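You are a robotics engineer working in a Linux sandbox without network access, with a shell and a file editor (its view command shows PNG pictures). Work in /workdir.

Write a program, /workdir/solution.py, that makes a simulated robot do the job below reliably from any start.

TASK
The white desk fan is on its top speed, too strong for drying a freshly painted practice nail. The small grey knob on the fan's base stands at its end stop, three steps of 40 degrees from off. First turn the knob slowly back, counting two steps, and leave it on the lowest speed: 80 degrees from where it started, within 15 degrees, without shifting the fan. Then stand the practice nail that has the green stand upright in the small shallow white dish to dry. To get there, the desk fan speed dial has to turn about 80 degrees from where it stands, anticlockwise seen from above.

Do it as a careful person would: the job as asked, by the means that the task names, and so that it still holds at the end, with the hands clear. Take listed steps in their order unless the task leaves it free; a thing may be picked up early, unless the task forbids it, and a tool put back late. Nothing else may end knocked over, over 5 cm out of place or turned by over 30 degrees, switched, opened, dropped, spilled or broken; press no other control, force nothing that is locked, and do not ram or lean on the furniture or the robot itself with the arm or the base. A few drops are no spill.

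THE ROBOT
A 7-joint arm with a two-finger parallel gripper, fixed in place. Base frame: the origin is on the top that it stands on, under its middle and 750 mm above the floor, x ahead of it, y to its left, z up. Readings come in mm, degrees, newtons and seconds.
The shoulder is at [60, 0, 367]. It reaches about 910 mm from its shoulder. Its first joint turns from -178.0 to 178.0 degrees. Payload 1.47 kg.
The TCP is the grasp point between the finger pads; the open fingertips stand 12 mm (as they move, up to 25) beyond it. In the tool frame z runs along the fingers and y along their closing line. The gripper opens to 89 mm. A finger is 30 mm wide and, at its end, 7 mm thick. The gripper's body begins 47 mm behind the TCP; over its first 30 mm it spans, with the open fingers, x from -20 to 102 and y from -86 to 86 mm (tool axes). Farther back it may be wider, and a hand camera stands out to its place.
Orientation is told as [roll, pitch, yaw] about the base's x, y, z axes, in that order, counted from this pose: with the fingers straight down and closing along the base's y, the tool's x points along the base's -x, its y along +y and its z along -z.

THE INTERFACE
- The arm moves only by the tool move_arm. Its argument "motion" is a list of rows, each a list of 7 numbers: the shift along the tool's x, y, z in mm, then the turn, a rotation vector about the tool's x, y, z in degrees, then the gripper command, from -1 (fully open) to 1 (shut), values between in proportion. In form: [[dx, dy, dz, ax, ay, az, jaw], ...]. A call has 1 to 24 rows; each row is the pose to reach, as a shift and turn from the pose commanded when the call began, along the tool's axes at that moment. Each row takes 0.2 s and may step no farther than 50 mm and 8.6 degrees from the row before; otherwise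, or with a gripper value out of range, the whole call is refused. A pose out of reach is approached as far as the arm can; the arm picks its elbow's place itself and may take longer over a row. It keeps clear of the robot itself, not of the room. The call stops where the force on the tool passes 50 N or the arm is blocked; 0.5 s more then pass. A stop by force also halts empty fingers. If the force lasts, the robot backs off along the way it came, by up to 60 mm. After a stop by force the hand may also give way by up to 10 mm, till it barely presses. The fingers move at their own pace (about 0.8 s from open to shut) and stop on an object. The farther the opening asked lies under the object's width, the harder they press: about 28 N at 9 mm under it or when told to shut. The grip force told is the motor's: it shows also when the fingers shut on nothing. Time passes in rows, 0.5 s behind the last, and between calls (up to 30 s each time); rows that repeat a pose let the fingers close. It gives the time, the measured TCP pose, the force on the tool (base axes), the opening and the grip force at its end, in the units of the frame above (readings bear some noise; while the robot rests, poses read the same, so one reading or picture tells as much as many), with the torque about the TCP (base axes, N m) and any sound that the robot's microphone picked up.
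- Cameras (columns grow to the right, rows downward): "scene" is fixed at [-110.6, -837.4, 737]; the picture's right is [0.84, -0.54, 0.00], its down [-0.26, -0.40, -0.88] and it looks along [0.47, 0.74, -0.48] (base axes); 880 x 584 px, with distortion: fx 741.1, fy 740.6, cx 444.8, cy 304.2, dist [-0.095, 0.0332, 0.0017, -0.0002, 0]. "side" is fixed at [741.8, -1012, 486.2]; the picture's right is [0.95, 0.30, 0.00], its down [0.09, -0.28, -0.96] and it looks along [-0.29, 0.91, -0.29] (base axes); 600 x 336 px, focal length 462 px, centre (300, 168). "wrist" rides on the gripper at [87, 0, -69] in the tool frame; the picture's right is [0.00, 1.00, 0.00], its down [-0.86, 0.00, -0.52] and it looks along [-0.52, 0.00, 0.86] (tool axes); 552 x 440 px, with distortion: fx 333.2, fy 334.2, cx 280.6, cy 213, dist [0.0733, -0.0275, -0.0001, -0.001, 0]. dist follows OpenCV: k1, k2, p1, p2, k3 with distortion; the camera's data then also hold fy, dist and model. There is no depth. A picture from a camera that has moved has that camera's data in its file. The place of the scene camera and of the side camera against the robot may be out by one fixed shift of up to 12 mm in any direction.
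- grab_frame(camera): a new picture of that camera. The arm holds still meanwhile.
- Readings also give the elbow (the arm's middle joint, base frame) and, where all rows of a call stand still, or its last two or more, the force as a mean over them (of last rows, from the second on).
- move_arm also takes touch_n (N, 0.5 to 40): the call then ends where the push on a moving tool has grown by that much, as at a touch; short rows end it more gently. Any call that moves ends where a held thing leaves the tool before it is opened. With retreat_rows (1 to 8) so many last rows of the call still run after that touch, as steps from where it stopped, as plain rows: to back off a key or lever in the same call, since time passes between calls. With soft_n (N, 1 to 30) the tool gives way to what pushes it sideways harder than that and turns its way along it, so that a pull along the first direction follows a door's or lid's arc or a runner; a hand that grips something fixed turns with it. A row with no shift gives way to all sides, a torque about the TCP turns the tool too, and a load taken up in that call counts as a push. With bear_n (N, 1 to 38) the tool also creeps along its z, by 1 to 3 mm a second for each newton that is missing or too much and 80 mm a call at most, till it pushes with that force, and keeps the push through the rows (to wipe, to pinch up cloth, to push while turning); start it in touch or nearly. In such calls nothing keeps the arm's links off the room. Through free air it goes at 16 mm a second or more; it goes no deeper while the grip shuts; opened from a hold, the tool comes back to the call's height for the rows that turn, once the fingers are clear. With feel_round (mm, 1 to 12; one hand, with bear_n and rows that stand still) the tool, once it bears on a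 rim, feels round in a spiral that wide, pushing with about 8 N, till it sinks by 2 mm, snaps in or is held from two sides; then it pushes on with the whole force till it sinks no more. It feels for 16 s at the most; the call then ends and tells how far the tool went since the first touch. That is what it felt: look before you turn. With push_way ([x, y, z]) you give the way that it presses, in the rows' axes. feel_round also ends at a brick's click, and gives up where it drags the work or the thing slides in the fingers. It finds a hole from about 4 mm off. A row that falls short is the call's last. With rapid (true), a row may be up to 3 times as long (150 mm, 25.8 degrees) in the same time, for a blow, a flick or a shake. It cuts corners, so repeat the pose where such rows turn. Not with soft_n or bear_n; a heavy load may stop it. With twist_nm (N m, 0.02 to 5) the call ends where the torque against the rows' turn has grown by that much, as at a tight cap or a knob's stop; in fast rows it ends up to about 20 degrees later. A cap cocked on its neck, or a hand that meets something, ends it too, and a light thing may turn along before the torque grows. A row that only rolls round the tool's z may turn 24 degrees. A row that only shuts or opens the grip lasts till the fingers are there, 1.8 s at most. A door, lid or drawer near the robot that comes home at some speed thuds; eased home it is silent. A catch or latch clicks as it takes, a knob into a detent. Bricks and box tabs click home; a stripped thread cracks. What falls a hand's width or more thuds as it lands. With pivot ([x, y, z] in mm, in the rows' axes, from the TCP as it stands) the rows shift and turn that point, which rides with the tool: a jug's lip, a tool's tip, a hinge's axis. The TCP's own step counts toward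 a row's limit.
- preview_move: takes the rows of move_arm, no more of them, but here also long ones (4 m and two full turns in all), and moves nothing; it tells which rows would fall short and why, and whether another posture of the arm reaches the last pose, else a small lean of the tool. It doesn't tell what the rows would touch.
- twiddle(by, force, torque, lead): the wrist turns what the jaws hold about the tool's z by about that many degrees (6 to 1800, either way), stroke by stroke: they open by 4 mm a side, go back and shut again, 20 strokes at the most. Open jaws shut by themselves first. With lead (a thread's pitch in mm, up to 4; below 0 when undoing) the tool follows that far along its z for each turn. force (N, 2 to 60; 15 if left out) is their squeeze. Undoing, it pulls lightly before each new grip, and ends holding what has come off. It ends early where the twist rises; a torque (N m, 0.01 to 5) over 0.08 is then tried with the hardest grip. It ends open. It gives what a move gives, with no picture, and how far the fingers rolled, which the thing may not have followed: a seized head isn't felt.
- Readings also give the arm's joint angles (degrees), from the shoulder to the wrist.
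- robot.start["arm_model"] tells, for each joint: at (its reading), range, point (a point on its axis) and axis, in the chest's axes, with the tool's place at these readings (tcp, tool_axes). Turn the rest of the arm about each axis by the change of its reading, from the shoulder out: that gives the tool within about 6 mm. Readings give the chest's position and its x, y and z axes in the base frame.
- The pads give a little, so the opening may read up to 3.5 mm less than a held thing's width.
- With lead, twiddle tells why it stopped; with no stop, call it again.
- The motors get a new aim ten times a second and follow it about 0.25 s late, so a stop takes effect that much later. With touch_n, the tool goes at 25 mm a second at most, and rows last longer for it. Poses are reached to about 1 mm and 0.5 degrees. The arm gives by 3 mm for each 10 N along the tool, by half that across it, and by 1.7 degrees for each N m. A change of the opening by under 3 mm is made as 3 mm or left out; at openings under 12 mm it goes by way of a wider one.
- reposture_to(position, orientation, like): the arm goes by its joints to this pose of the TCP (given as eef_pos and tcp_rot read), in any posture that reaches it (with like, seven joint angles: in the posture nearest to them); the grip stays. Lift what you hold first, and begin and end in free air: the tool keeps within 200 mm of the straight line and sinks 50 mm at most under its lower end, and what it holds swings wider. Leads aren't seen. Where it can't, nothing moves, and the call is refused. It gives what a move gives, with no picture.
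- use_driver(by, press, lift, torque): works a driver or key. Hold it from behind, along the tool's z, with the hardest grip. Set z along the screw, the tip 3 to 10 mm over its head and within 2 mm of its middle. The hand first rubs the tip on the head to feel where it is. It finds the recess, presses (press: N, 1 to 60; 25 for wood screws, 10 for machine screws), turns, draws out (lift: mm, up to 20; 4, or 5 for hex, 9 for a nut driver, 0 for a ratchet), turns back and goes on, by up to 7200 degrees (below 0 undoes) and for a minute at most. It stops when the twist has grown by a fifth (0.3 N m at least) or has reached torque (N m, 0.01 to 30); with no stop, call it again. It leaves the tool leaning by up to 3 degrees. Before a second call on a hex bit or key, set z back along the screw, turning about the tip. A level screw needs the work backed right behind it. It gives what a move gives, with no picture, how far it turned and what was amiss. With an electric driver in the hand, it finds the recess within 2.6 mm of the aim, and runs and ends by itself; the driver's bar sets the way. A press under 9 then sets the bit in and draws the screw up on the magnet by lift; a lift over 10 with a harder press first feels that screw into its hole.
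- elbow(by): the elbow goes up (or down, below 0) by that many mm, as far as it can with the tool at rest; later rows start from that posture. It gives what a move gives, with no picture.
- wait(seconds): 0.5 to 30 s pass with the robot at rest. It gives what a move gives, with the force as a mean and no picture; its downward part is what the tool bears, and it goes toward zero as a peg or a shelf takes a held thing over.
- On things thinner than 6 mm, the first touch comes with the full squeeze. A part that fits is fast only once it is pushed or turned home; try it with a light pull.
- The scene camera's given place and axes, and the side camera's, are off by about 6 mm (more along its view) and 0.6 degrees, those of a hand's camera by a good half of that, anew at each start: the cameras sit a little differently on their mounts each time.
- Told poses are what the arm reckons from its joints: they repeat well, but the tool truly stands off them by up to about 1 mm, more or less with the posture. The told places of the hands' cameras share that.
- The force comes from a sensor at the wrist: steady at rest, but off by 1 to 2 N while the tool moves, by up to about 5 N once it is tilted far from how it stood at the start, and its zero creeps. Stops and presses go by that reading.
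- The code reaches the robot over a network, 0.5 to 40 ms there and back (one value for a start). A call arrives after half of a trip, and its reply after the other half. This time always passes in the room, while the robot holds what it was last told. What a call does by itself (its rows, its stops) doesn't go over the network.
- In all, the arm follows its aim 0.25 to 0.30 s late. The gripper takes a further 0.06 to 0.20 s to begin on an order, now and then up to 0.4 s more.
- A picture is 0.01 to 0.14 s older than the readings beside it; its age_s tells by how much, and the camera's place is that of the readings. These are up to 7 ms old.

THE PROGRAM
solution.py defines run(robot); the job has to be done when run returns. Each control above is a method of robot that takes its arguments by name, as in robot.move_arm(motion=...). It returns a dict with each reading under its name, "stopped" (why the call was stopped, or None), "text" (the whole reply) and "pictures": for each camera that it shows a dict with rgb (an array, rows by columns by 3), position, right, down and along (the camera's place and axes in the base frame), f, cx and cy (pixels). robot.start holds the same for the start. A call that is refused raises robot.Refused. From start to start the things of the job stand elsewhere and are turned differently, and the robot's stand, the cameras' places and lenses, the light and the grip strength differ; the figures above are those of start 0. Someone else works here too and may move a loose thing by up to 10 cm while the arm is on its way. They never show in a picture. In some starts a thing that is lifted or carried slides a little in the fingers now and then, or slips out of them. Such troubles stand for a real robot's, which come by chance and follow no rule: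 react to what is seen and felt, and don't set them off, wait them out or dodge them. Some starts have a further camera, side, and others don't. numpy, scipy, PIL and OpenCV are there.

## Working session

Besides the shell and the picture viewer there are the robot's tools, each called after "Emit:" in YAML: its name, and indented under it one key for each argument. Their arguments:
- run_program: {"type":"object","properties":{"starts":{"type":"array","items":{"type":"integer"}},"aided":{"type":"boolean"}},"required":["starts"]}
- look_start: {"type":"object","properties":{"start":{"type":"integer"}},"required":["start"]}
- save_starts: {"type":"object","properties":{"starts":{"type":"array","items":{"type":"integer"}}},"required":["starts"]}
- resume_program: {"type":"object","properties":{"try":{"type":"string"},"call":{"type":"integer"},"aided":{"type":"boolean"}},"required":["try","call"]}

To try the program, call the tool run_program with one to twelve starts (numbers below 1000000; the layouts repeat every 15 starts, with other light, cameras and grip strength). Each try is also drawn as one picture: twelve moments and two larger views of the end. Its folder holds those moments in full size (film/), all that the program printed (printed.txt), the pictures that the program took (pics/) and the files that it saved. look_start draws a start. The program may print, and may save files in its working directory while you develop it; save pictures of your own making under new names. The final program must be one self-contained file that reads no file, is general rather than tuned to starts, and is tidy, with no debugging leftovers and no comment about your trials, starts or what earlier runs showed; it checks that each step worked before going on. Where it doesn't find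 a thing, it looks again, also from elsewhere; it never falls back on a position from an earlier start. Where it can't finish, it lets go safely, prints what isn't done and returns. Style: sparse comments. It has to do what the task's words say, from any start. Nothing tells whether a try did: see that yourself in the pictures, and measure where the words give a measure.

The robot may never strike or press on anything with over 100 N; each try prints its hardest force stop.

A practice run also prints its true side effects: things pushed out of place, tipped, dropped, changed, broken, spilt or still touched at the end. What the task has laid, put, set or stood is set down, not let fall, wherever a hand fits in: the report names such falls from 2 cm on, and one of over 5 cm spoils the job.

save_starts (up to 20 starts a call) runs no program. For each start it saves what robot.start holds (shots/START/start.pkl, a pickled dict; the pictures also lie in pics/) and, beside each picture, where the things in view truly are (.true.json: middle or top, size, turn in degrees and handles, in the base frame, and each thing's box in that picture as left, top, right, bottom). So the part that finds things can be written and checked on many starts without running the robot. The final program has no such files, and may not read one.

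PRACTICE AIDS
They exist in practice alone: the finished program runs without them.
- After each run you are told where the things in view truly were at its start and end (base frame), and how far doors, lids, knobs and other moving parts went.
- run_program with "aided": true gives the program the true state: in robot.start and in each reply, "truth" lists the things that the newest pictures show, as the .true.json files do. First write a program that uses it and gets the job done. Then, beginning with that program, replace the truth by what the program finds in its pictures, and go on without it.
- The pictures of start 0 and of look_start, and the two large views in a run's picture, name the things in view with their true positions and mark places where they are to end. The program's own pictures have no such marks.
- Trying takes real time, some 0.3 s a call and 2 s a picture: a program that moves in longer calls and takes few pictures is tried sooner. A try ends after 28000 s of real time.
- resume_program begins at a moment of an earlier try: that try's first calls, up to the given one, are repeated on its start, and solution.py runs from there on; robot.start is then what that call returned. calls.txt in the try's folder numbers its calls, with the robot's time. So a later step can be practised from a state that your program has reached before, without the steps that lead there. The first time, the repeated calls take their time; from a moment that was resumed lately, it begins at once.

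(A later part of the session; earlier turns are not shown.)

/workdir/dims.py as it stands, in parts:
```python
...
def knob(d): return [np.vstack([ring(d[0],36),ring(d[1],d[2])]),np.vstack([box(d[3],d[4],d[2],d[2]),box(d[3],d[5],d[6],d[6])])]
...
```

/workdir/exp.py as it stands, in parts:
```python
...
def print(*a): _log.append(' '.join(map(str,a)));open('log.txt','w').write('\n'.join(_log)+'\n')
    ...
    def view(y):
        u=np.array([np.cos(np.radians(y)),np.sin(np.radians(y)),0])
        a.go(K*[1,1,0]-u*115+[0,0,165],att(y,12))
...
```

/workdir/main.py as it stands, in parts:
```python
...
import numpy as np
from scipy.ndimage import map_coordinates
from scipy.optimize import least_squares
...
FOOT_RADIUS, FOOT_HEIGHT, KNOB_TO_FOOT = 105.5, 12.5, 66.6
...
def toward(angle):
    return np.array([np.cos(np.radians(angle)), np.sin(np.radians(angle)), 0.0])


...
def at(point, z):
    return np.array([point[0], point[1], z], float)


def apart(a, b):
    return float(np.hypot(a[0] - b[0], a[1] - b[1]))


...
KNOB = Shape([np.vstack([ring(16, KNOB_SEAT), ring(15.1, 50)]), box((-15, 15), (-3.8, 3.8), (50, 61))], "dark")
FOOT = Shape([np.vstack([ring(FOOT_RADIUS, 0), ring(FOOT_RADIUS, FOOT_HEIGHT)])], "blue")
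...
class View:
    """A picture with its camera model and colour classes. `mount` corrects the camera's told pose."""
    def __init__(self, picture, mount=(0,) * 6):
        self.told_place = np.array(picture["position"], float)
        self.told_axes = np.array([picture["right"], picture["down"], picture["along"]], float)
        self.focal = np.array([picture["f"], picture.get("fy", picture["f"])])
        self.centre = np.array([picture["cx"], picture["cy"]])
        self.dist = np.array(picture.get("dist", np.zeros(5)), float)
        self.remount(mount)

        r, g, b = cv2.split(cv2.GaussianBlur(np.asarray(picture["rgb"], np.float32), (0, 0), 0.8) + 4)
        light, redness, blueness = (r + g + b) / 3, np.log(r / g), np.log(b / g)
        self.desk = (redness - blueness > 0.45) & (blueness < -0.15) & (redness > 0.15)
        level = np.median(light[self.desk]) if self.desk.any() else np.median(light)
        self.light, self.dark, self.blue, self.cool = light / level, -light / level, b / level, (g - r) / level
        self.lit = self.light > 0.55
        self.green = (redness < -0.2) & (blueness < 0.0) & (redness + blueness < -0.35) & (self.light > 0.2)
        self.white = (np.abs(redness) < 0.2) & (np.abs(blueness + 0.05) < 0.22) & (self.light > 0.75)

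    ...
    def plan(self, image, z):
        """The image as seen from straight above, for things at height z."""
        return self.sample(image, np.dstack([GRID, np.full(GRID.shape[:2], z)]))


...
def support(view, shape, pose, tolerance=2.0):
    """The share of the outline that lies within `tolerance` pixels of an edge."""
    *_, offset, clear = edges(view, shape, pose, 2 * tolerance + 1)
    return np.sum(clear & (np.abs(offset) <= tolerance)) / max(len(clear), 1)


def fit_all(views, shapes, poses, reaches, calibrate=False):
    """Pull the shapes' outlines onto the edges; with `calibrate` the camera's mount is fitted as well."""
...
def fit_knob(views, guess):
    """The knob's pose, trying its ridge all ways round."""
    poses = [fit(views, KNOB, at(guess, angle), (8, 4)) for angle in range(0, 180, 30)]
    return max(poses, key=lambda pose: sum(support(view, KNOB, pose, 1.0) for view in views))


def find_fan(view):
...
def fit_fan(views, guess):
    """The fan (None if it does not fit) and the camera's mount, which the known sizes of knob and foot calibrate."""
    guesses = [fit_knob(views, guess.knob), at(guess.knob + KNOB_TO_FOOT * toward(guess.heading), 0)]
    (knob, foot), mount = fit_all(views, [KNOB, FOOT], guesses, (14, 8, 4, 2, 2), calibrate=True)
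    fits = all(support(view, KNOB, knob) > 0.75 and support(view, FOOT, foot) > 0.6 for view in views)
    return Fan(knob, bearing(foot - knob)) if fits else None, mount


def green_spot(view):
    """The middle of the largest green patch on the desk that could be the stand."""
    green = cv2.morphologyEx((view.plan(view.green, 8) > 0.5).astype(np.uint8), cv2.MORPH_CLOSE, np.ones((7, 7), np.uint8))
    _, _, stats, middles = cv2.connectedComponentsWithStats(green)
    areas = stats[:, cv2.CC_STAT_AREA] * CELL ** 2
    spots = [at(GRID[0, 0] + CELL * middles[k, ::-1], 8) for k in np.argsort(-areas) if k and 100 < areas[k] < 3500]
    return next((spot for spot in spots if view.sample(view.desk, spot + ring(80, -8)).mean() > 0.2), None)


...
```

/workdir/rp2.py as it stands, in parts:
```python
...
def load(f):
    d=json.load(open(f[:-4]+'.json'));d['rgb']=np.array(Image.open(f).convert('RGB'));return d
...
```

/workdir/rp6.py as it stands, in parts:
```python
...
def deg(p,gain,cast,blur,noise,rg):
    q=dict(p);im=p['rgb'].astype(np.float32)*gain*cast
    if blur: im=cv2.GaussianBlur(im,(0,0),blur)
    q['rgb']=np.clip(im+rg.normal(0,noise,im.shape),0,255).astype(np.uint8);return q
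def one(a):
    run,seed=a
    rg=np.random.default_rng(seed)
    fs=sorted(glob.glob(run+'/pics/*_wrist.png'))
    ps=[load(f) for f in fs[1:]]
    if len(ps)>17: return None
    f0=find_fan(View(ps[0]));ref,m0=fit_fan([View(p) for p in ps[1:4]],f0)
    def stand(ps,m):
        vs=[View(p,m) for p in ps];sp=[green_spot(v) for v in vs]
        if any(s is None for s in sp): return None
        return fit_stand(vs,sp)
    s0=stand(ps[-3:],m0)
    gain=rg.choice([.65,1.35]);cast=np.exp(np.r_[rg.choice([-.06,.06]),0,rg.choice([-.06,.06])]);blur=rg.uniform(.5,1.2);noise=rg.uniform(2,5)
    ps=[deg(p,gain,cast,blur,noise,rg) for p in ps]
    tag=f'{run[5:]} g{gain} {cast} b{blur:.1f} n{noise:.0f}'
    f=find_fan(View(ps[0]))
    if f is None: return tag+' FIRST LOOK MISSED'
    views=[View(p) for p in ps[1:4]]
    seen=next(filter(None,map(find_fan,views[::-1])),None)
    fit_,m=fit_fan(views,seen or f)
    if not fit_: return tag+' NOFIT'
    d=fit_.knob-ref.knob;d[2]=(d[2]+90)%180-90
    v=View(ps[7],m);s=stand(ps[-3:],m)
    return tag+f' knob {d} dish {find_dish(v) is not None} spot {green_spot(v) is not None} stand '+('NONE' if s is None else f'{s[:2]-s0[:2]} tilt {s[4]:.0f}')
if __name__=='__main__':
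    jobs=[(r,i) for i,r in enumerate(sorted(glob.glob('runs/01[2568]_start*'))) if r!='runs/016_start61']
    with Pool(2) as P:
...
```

```bash
cd /workdir; cat > rp7.py <<'E'
from rp6 import *
ims=[]
for run,cast in (('012_start47',[.94,1,.94]),('016_start64',[.94,1,.94]),('018_start73',[.94,1,1.06]),('018_start79',[.94,1,1.06])):
    fs=sorted(glob.glob('runs/'+run+'/pics/*_wrist.png'));row=[]
    for f in fs[-3:]:
        p=deg(load(f),1,np.array(cast),.7,3,np.random.default_rng(0));v=View(p);im=p['rgb'].copy();im[v.green]=(255,0,255);row.append(im)
        print(run,green_spot(v))
    ims.append(np.hstack(row))
Image.fromarray(np.vstack(ims)).resize((1104,1173)).save('pics/a.png')
E
python rp7.py
```

```text
012_start47 [871.29  -5.23   8.  ]
012_start47 [427.67 128.92   8.  ]
012_start47 [490.42 277.93   8.  ]
016_start64 [392.52 -12.1    8.  ]
016_start64 [135.9  132.48   8.  ]
016_start64 [163.68 246.08   8.  ]
018_start73 [476.88 201.02   8.  ]
018_start73 [695.09 -21.98   8.  ]
018_start73 [574.99 108.58   8.  ]
018_start79 [392.84  -5.05   8.  ]
018_start79 [394.89  -8.18   8.  ]
018_start79 [393.77 -11.17   8.  ]
```

View /workdir/pics/a.png

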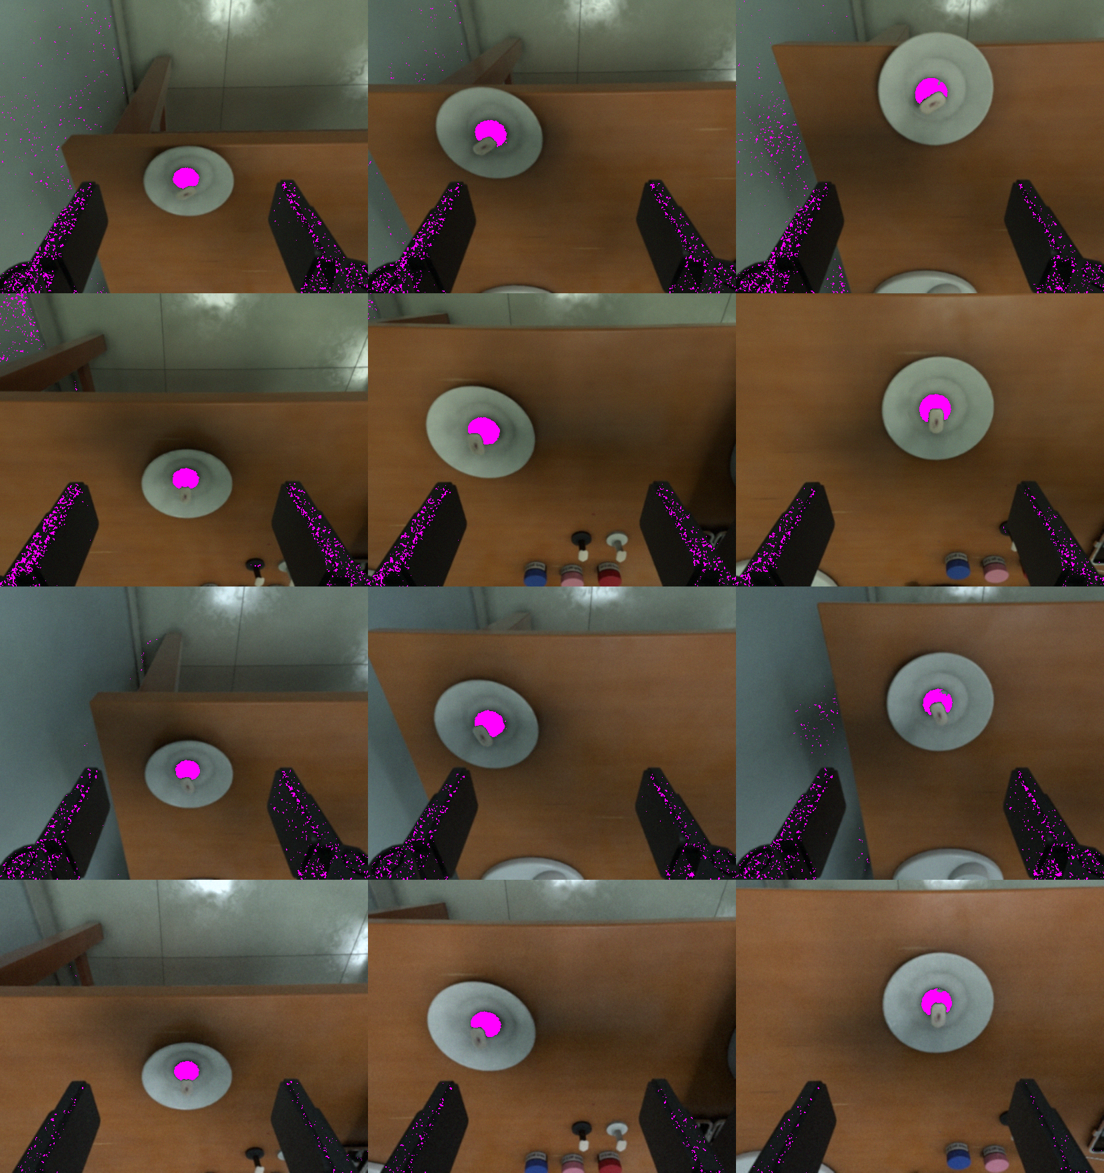

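```bash
cd /workdir; python - <<'E'
s=open('main.py').read()
def rep(a,b):
    global s
    assert s.count(a)==1,(s.count(a),a)
    s=s.replace(a,b)
rep("        self.green = (redness < -0.2) & (blueness < 0.0) & (redness + blueness < -0.35) & (self.light > 0.2)\n",
"        green = (redness < -0.2) & (blueness < 0.0) & (redness + blueness < -0.35) & (self.cool > 0.08)\n        self.green = binary_opening(green, np.ones((3, 3)))\n")
rep("from scipy.ndimage import map_coordinates","from scipy.ndimage import binary_opening, map_coordinates")
open('main.py','w').write(s)
E
OMP_NUM_THREADS=1 python rp6.py | cut -c1-150
cat > rp8.py <<'E'
from rp2 import *
import main_v5 as O
from multiprocessing import Pool
def one(f):
    p=load(f);a=O.green_spot(O.View(p));b=green_spot(View(p))
    if (a is None)!=(b is None) or (a is not None and apart(a,b)>3): return f'{f} {a} {b}'
if __name__=='__main__':
    fs=[f for r in sorted(glob.glob('runs/0*')) for f in sorted(glob.glob(r+'/pics/*_wrist.png'))[8:]]
    print(len(fs))
    with Pool(2) as P:
        for l in P.imap(one,fs,8):
            if l: print(l)
E
OMP_NUM_THREADS=1 python rp8.py
```

```text
012_start45 g1.35 [1.06 1.   1.06] b0.5 n2 knob [-0.04  0.01 -0.11] dish True spot True stand [-0.02 -0.06] tilt 6
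012_start47 g1.35 [0.94 1.   0.94] b1.1 n2 knob [-0.06 -0.03 -0.79] dish True spot True stand [-0.07  0.01] tilt 6
012_start48 g1.35 [0.94 1.   0.94] b1.1 n4 knob [-0.03  0.06 -0.47] dish True spot True stand [-0.04  0.  ] tilt 9
012_start49 g1.35 [1.06 1.   1.06] b1.2 n2 knob [-0.02 -0.05 -0.66] dish True spot True stand [-0.08  0.15] tilt 1
012_start50 g1.35 [1.06 1.   0.94] b0.9 n3 knob [-0.14 -0.05 -0.41] dish True spot True stand [-0.14  0.04] tilt 5
012_start52 g1.35 [1.06 1.   1.06] b1.0 n3 knob [-0.01 -0.03  0.2 ] dish True spot True stand [-0.02 -0.14] tilt 2
015_start53 g1.35 [0.94 1.   0.94] b0.7 n4 knob [ 0.05 -0.05  0.  ] dish True spot True stand [0.06 0.26] tilt 2
015_start55 g1.35 [1.06 1.   0.94] b1.1 n2 knob [ 0.03 -0.05 -1.05] dish True spot True stand [ 0.04 -0.09] tilt 9
015_start56 g0.65 [0.94 1.   1.06] b0.9 n2 knob [-0.02 -0.   -0.36] dish True spot True stand [-0.07 -0.32] tilt 1
015_start57 g1.35 [0.94 1.   1.06] b0.6 n3 knob [-0.04  0.04  0.16] dish True spot True stand [-0.04 -0.16] tilt 1
015_start58 g1.35 [1.06 1.   1.06] b1.1 n3 knob [-0.03 -0.02 -0.44] dish True spot True stand [ 0.01 -0.18] tilt 8
015_start59 g0.65 [1.06 1.   1.06] b1.0 n5 knob [-0.02  0.04  1.1 ] dish True spot True stand [ 0.26 -0.07] tilt 2
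015_start63 g1.35 [1.06 1.   1.06] b0.7 n2 knob [-0.04  0.01 -0.19] dish True spot True stand [0.06 0.12] tilt 4
016_start64 g1.35 [0.94 1.   0.94] b0.7 n2 knob [-0.01 -0.03 -0.15] dish True spot True stand [-0.08 -0.25] tilt 3
016_start65 g1.35 [0.94 1.   0.94] b0.6 n4 knob [-0.01  0.04 -0.02] dish True spot True stand NONE
016_start67 g1.35 [0.94 1.   1.06] b0.6 n4 knob [-0.02  0.02 -0.06] dish True spot True stand [-0.06  0.52] tilt 10
016_start68 g0.65 [1.06 1.   0.94] b0.6 n2 knob [-0.03  0.03  0.05] dish True spot True stand [-0.06  0.02] tilt 4
016_start69 g0.65 [0.94 1.   1.06] b0.9 n4 knob [ 0.19 -0.06 -0.15] dish True spot True stand [0.16 0.02] tilt 2
016_start70 g1.35 [0.94 1.   1.06] b0.7 n3 knob [-0.07  0.02  0.07] dish True spot True stand [-0.04  0.09] tilt 10
018_start61 g1.35 [0.94 1.   1.06] b0.5 n4 knob [-0.02  0.04 -0.46] dish True spot True stand [-0.06  0.2 ] tilt 7
018_start71 g0.65 [1.06 1.   0.94] b0.6 n3 knob [ 0.12 -0.07  0.01] dish True spot True stand [-0.02 -0.57] tilt 1
018_start72 g1.35 [1.06 1.   0.94] b1.0 n2 knob [-0.01  0.01 -0.28] dish True spot True stand [ 0.04 -0.  ] tilt 0
018_start73 g1.35 [0.94 1.   1.06] b0.9 n3 knob [0.01 0.03 0.09] dish True spot True stand [ 0.09 -0.43] tilt 3
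018_start74 g0.65 [0.94 1.   1.06] b0.6 n4 knob [-0.01  0.01 -0.51] dish True spot True stand [0.17 1.47] tilt 5
018_start75 g1.35 [1.06 1.   0.94] b1.0 n3 knob [ 0.03 -0.01 -0.35] dish True spot True stand [ 0.03 -0.28] tilt 5
018_start76 g1.35 [0.94 1.   1.06] b0.8 n3 knob [ 0.03  0.06 -0.1 ] dish True spot True stand [0.05 0.45] tilt 7
018_start78 g0.65 [0.94 1.   0.94] b0.7 n4 knob [ 0.01 -0.06 -0.07] dish True spot True stand [0.1 0.4] tilt 10
018_start79 g0.65 [0.94 1.   1.06] b1.2 n5 knob [-0.05  0.04 -0.24] dish True spot True stand [-0.2  0.6] tilt 2
018_start80 g0.65 [0.94 1.   0.94] b1.1 n3 knob [ 0.02 -0.04 -0.12] dish True spot True stand [ 0.18 -0.17] tilt 5
018_start81 g0.65 [1.06 1.   1.06] b0.5 n4 knob [ 0.01 -0.04  0.58] dish True spot True stand [0.24 1.25] tilt 0
1961
runs/005_start25/pics/038_wrist.png [385.45 128.8    8.  ] [383.22 125.56   8.  ]
runs/005_start27/pics/039_wrist.png [355.22 178.07   8.  ] [357.58 174.87   8.  ]
runs/009_start7/pics/055_wrist.png [272.95  -0.52   8.  ] [269.77  -0.87   8.  ]
runs/011_start1/pics/517_wrist.png [329.73  45.37   8.  ] [331.78  40.95   8.  ]
runs/016_start62/pics/073_wrist.png [441.81 120.15   8.  ] [445.09 117.83   8.  ]
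```

```bash
cd /workdir; cat > rp7.py <<'E'
from rp6 import *
ims=[]
for run,cast in (('016_start65',[1,1,1]),('016_start65',[.94,1,.94])):
    fs=sorted(glob.glob('runs/'+run+'/pics/*_wrist.png'));row=[]
    for f in fs[-3:]:
        p=deg(load(f),1.35,np.array(cast),.6,4,np.random.default_rng(0));v=View(p);im=p['rgb'].copy();im[v.green]=(255,0,255);row.append(im)
        print(run,green_spot(v))
    ims.append(np.hstack(row))
Image.fromarray(np.vstack(ims)).resize((1104,586)).save('pics/a.png')
E
python rp7.py
```

```text
016_start65 [627.93   5.43   8.  ]
016_start65 [628.77   2.21   8.  ]
016_start65 [628.48   0.77   8.  ]
016_start65 [784.04 -50.1    8.  ]
016_start65 [628.09   2.86   8.  ]
016_start65 [787.88   7.67   8.  ]
```

View /workdir/pics/a.png

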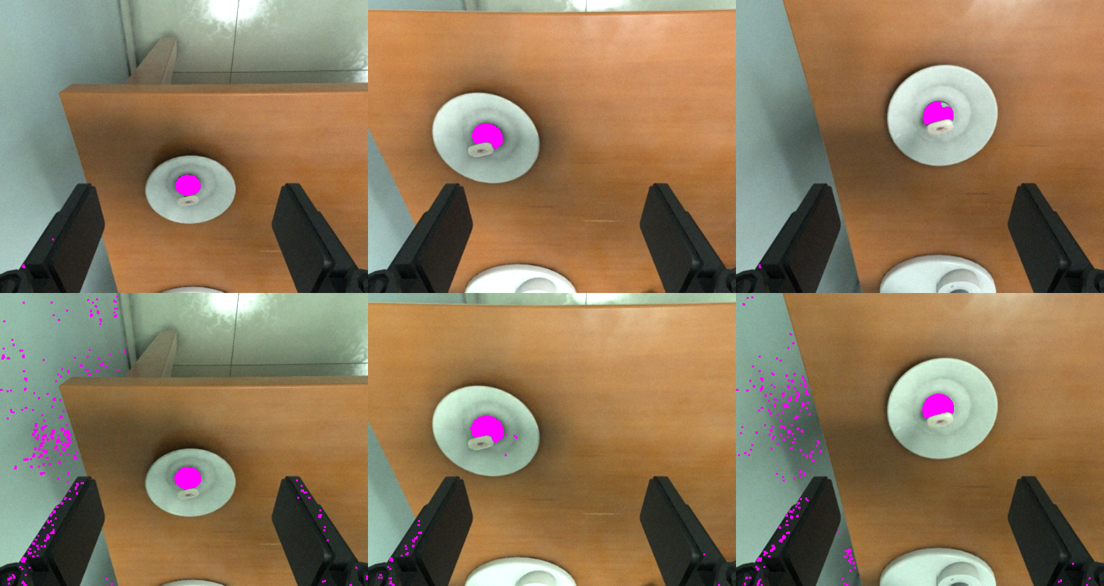

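```bash
cd /workdir; python - <<'E'
s=open('main.py').read()
def rep(a,b):
    global s
    assert s.count(a)==1,(s.count(a),a)
    s=s.replace(a,b)
rep("""        green = (redness < -0.2) & (blueness < 0.0) & (redness + blueness < -0.35) & (self.cool > 0.08)
        self.green = binary_opening(green, np.ones((3, 3)))
""","""        self.greenness = -0.35 - redness - blueness
        self.green = binary_opening((redness < -0.2) & (blueness < 0) & (self.greenness > 0) & (self.cool > 0.08), np.ones((3, 3)))
""")
rep("The middle of the largest green patch on the desk that could be the stand.","The middle of the greenest patch on the desk that could be the stand.")
rep("""    _, _, stats, middles = cv2.connectedComponentsWithStats(green)
""","""    _, labels, stats, middles = cv2.connectedComponentsWithStats(green)
    amounts = np.bincount(labels.ravel(), view.plan(view.green * view.greenness, 8).ravel())
""")
rep("np.argsort(-areas)","np.argsort(-amounts)")
open('main.py','w').write(s)
E
OMP_NUM_THREADS=1 python rp6.py > o1.txt; grep -c . o1.txt; grep -E 'NONE|MISS|NOFIT|False' o1.txt
sed -i 's/jobs=\[(r,i) for/jobs=[(r,i+100*k) for k in (1,2) for/; s/\[-.06,.06\]/[-.08,.08]/g' rp6.py; OMP_NUM_THREADS=1 python rp6.py > o2.txt; grep -c . o2.txt; grep -E 'NONE|MISS|NOFIT|False' o2.txt
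OMP_NUM_THREADS=1 python rp8.py
```

```text
30
60
018_start78 g1.35 [1.08 1.   0.92] b0.9 n4 NOFIT
018_start78 g0.65 [1.08 1.   0.92] b0.7 n3 NOFIT
1961
runs/005_start25/pics/038_wrist.png [385.45 128.8    8.  ] [383.22 125.56   8.  ]
runs/005_start27/pics/039_wrist.png [355.22 178.07   8.  ] [357.58 174.87   8.  ]
runs/009_start7/pics/055_wrist.png [272.95  -0.52   8.  ] [269.77  -0.87   8.  ]
runs/011_start1/pics/517_wrist.png [329.73  45.37   8.  ] [331.78  40.95   8.  ]
runs/016_start62/pics/073_wrist.png [441.81 120.15   8.  ] [445.09 117.83   8.  ]
```

```bash
cd /workdir; cat > rp9.py <<'E'
from rp6 import *
fs=sorted(glob.glob('runs/018_start78/pics/*_wrist.png'));row=[]
for cast in ([1,1,1],[1.08,1,.92]):
    ps=[deg(load(f),1,np.array(cast),.7,3,np.random.default_rng(0)) for f in fs[1:5]]
    vs=[View(p) for p in ps];print([find_fan(v) for v in vs])
    row.append(np.hstack([np.where(v.white[...,None],p['rgb']//2+np.uint8([120,0,120]),p['rgb']) for p,v in zip(ps,vs)]))
    g=next(filter(None,map(find_fan,vs[::-1])))
    views=vs[1:]
    (knob,foot),m=fit_all(views,[KNOB,FOOT],[fit_knob(views,g.knob),at(g.knob+KNOB_TO_FOOT*toward(g.heading),0)],(14,8,4,2,2),calibrate=True)
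    print(knob,foot,m,[(support(v,KNOB,knob),support(v,FOOT,foot)) for v in views])
Image.fromarray(np.vstack(row)).resize((1472,586)).save('pics/a.png')
E
python rp9.py
```

```text
[Fan(knob=array([586.92, 304.05, 114.73]), heading=np.float64(61.61293267314599)), Fan(knob=array([585.04, 305.93, 120.34]), heading=np.float64(58.64385616050155)), Fan(knob=array([587.92, 303.1 , 116.37]), heading=np.float64(61.561176595126135)), Fan(knob=array([586.56, 304.38, 113.74]), heading=np.float64(59.92043342320679))]
[584.63 302.25 117.62] [616.87 360.54  -0.31] [ 1.3  -0.63  5.42 -0.18  0.16  0.24] [(np.float64(0.98989898989899), np.float64(0.9375)), (np.float64(1.0), np.float64(0.9375)), (np.float64(0.9278350515463918), np.float64(0.9375))]
[Fan(knob=array([586.94, 304.04, 114.77]), heading=np.float64(61.617369658546124)), Fan(knob=array([585.06, 305.94, 120.4 ]), heading=np.float64(58.56094620426486)), Fan(knob=array([587.91, 303.09, 116.47]), heading=np.float64(61.607529748046026)), Fan(knob=array([586.55, 304.36, 114.37]), heading=np.float64(59.992186890823035))]
[584.63 302.24 117.49] [616.87 360.54  -0.3 ] [ 1.3  -0.67  5.44 -0.18  0.16  0.24] [(np.float64(0.98989898989899), np.float64(0.9375)), (np.float64(1.0), np.float64(0.9375)), (np.float64(0.9484536082474226), np.float64(0.9375))]
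```

View /workdir/pics/a.png

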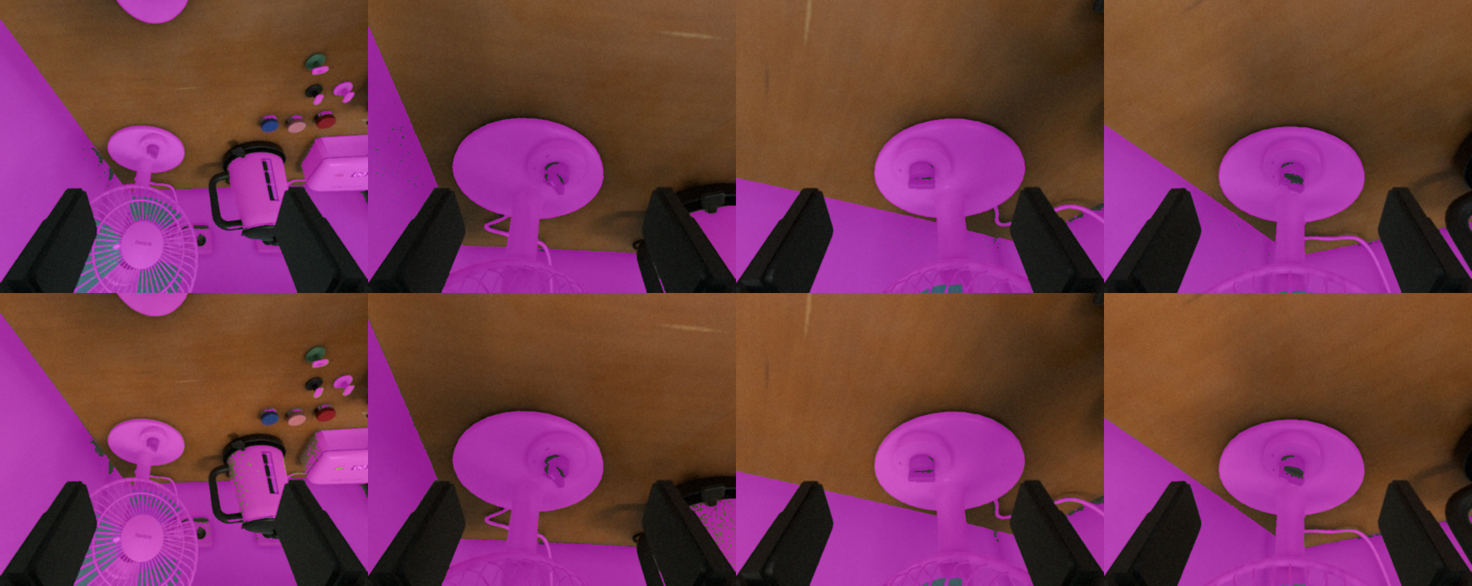

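```bash
cd /workdir; cat > rp10.py <<'E'
from rp6 import *
runs=sorted(glob.glob('runs/01[2568]_start*'));i=runs.index('runs/018_start78')
for seed in (i+100,i+200):
    rg=np.random.default_rng(seed)
    ps=[load(f) for f in sorted(glob.glob(runs[i]+'/pics/*_wrist.png'))[1:]]
    gain=rg.choice([.65,1.35]);cast=np.exp(np.r_[rg.choice([-.08,.08]),0,rg.choice([-.08,.08])]);blur=rg.uniform(.5,1.2);noise=rg.uniform(2,5)
    ps=[deg(p,gain,cast,blur,noise,rg) for p in ps]
    for reaches in ((14,8,4,2,2),(8,4,2,2),(8,6,4,2,2)):
        views=[View(p) for p in ps[1:4]]
        g=next(filter(None,map(find_fan,views[::-1])))
        k0=fit_knob(views,g.knob)
        (knob,foot),m=fit_all(views,[KNOB,FOOT],[k0,at(g.knob+KNOB_TO_FOOT*toward(g.heading),0)],reaches,calibrate=True)
        print(reaches,g.knob,k0,knob,foot,m,np.array([(support(v,KNOB,knob),support(v,FOOT,foot)) for v in views]).ravel())
E
python rp10.py
```

```text
(14, 8, 4, 2, 2) [586.48 304.42 113.93] [586.05 303.54  35.52] [584.58 302.36  56.72] [616.84 360.65  -0.6 ] [ 1.35 -0.49  5.38 -0.2   0.16  0.24] [0.67 0.94 0.61 0.94 0.69 0.94]
(8, 4, 2, 2) [586.48 304.42 113.93] [586.05 303.54  35.52] [584.58 302.36  57.16] [616.82 360.62  -0.49] [ 1.36 -0.47  5.31 -0.21  0.16  0.24] [0.67 0.94 0.62 0.94 0.67 0.94]
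(8, 6, 4, 2, 2) [586.48 304.42 113.93] [586.05 303.54  35.52] [584.57 302.35  57.07] [616.82 360.63  -0.54] [ 1.36 -0.48  5.34 -0.2   0.16  0.25] [0.67 0.94 0.62 0.94 0.68 0.94]
(14, 8, 4, 2, 2) [586.53 304.43 113.87] [586.07 303.45  35.35] [584.65 302.25  69.54] [616.92 360.6   -0.87] [ 1.23 -0.4   5.43 -0.21  0.15  0.23] [0.7  0.94 0.67 0.94 0.69 0.94]
(8, 4, 2, 2) [586.53 304.43 113.87] [586.07 303.45  35.35] [584.62 302.34  57.39] [616.84 360.62  -1.06] [ 1.33 -0.52  5.39 -0.19  0.16  0.24] [0.66 0.94 0.62 0.94 0.67 0.94]
(8, 6, 4, 2, 2) [586.53 304.43 113.87] [586.07 303.45  35.35] [584.64 302.35  77.88] [616.88 360.73  -0.87] [ 1.28 -0.31  5.51 -0.22  0.14  0.22] [0.71 0.94 0.71 0.94 0.7  0.94]
```

```bash
cd /workdir; python - <<'E'
s=open('main.py').read()
def rep(a,b):
    global s
    assert s.count(a)==1,(s.count(a),a)
    s=s.replace(a,b)
rep("""    guesses = [fit_knob(views, guess.knob), at(guess.knob + KNOB_TO_FOOT * toward(guess.heading), 0)]
    (knob, foot), mount = fit_all(views, [KNOB, FOOT], guesses, (14, 8, 4, 2, 2), calibrate=True)
""","""    knob, foot = guess.knob, at(guess.knob + KNOB_TO_FOOT * toward(guess.heading), 0)
    # The ridge's direction is only sure once the mount is known, hence the second round.
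    for reaches in ((14, 8, 4), (4, 2, 2)):
        (knob, foot), mount = fit_all(views, [KNOB, FOOT], [fit_knob(views, knob), foot], reaches, calibrate=True)
""")
rep("support(view, KNOB, knob) > 0.75 and","support(view, KNOB, knob) > 0.78 and")
open('main.py','w').write(s)
E
cat > rp11.py <<'E'
from rp6 import *
def pert(p,m):
    v=View(p,m);q=dict(p);q['position']=v.place;q['right'],q['down'],q['along']=v.axes;return q
def one(a):
    run,seed,second=a
    rg=np.random.default_rng(seed)
    ps=[load(f) for f in sorted(glob.glob(run+'/pics/*_wrist.png'))[1:8]]
    f0=find_fan(View(ps[0]));sel=slice(4,7) if second else slice(1,4)
    ref,m0=fit_fan([View(p) for p in ps[sel]],f0)
    gain=rg.choice([.65,1.35]);cast=np.exp(rg.uniform(-.08,.08,3)*[1,0,1]);blur=rg.uniform(.5,1.2);noise=rg.uniform(2,5)
    m=rg.uniform(-1,1,6)*[7,7,16,.8,.8,.8]
    ps=[deg(pert(pert(p,m0),-m),gain,cast,blur,noise,rg) for p in ps]
    f=find_fan(View(ps[0]))
    if f is None: return run,second,'FIRST'
    views=[View(p) for p in ps[sel]]
    seen=next(filter(None,map(find_fan,views[::-1])),None)
    fit_,mount=fit_fan(views,seen or f)
    if not fit_: return run,second,'NOFIT'
    return run,second,[(ref.knob[2]-ref.heading)%180,(fit_.knob[2]-fit_.heading)%180,apart(ref.knob,fit_.knob),min(support(v,KNOB,fit_.knob) for v in views),min(support(v,FOOT,at(fit_.knob+66.6*toward(fit_.heading),0)) for v in views)]
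if __name__=='__main__':
    jobs=[(r,i*9+k+500,k%2) for i,r in enumerate(sorted(glob.glob('runs/01[2568]_start*'))) if r!='runs/016_start61' for k in range(4)]
    with Pool(2) as P: R=P.map(one,jobs)
    print(len(R),[r for r in R if isinstance(r[2],str)])
    for s in (0,1):
        A=np.array([r[2] for r in R if r[1]==s and not isinstance(r[2],str)]);print(s,len(A),'min',A.min(0),'max',A.max(0))
E
time OMP_NUM_THREADS=1 python rp11.py;  OMP_NUM_THREADS=1 python rp6.py > o2.txt; grep -c . o2.txt; grep -E 'NONE|MISS|NOFIT|False' o2.txt
```

```text
148 [('runs/012_start51', 1, 'FIRST'), ('runs/018_start81', 0, 'FIRST')]
0 73 min [54.94 54.44  0.01  0.91  0.76] max [57.06 57.57  0.36  1.    0.94]
1 73 min [137.15 136.51   0.01   0.91   0.8 ] max [139.12 139.3    0.34   0.96   0.94]
60
real	3m20.822s
user	6m19.610s
sys	0m7.320s
```

```bash
cd /workdir; cp main.py main_v6.py; cp main.py solution.py; diff main_v4.py solution.py
```

```text
6c6
< from scipy.ndimage import map_coordinates
---
> from scipy.ndimage import binary_opening, map_coordinates
127c127,128
<         self.green = (redness < -0.2) & (blueness < 0.0) & (redness + blueness < -0.35) & (self.light > 0.2)
---
>         self.greenness = -0.35 - redness - blueness
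>         self.green = binary_opening((redness < -0.2) & (blueness < 0) & (self.greenness > 0) & (self.cool > 0.08), np.ones((3, 3)))
186c187
<     clear = strength > max(0.04, 0.25 * np.percentile(strength, 75))
---
>     clear = strength > max(0.04, 0.25 * np.percentile(np.r_[strength, 0.0], 75))
193c194
<     return float(np.mean(clear & (np.abs(offset) <= tolerance)))
---
>     return np.sum(clear & (np.abs(offset) <= tolerance)) / max(len(clear), 1)
270a272,281
> def fit_fan(views, guess):
>     """The fan (None if it does not fit) and the camera's mount, which the known sizes of knob and foot calibrate."""
>     knob, foot = guess.knob, at(guess.knob + KNOB_TO_FOOT * toward(guess.heading), 0)
>     # The ridge's direction is only sure once the mount is known, hence the second round.
>     for reaches in ((14, 8, 4), (4, 2, 2)):
>         (knob, foot), mount = fit_all(views, [KNOB, FOOT], [fit_knob(views, knob), foot], reaches, calibrate=True)
>     fits = all(support(view, KNOB, knob) > 0.78 and support(view, FOOT, foot) > 0.6 for view in views)
>     return Fan(knob, bearing(foot - knob)) if fits else None, mount
> 
> 
272c283
<     """The middle of the largest green patch on the desk that could be the stand."""
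---
>     """The middle of the greenest patch on the desk that could be the stand."""
274c285,286
<     _, _, stats, middles = cv2.connectedComponentsWithStats(green)
---
>     _, labels, stats, middles = cv2.connectedComponentsWithStats(green)
>     amounts = np.bincount(labels.ravel(), view.plan(view.green * view.greenness, 8).ravel())
276c288
<     spots = [at(GRID[0, 0] + CELL * middles[k, ::-1], 8) for k in np.argsort(-areas) if k and 100 < areas[k] < 3500]
---
>     spots = [at(GRID[0, 0] + CELL * middles[k, ::-1], 8) for k in np.argsort(-amounts) if k and 100 < areas[k] < 3500]
301c313
<     middle = np.linalg.solve(sum(across), sum(a @ spot for a, spot in zip(across, spots)))
---
>     middle = np.linalg.pinv(sum(across)) @ sum(a @ spot for a, spot in zip(across, spots))
324a337
>         self.cramped = False  # a move fell short, so the posture has to be taken up anew
356a370
>                 self.cramped |= not self.state["stopped"]
372a387,391
>     def aim(self, tip, yaw, lean):
>         """Move for a picture, where falling short does no harm."""
>         if not self.follow(self.line(tip, yaw, lean)) and self.state["stopped"]:
>             raise Failed(self.state["stopped"])
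> 
385a405
>         self.cramped = False
426a447
>         self.arm.to_hub()
429c450
<                 self.arm.go(place, yaw, lean)
---
>                 self.arm.aim(place, yaw, lean)
435,436c456,457
<     def measure_fan(self, fan):
<         """Knob and foot from three sides; their known sizes also calibrate the hand camera."""
---
>     def measure_fan(self, fan=None):
>         """The fan from three pictures taken round its knob."""
437a459,460
>             if fan is None or self.arm.cramped:
>                 fan = self.search_fan()
440c463
<                 self.arm.go(at(fan.knob - 110 * toward(yaw), 140), yaw, 12)
---
>                 self.arm.aim(at(fan.knob - 110 * toward(yaw), 140), yaw, 12)
443,448c466,467
<             if seen is None:
<                 fan = self.search_fan()
<                 continue
<             guesses = [fit_knob(views, seen.knob), at(seen.knob + KNOB_TO_FOOT * toward(seen.heading), 0)]
<             (knob, foot), mount = fit_all(views, [KNOB, FOOT], guesses, (8, 4, 2, 2), calibrate=True)
<             if apart(knob, fan.knob) < 40 and min(support(view, KNOB, knob) for view in views) > 0.75:
---
>             fitted, mount = fit_fan(views, seen or fan)
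>             if fitted and apart(fitted.knob, fan.knob) < 40:
450c469
<                 return Fan(knob, bearing(foot - knob))
---
>                 return fitted
486,487c505
<         self.arm.to_hub()
<         fan = self.measure_fan(self.search_fan())
---
>         fan = self.measure_fan()
512c530
<         self.arm.go(within_reach(tip - self.crowding(tip, yaw) * toward(self.fan.heading)), yaw, 0)
---
>         self.arm.aim(within_reach(tip - self.crowding(tip, yaw) * toward(self.fan.heading)), yaw, 0)
553c571
<             if spot is None or self.dish is None or abs(self.arm.yaw - WORK_YAW) > 60:
---
>             if spot is None or self.dish is None or self.arm.cramped or abs(self.arm.yaw - WORK_YAW) > 60:
```

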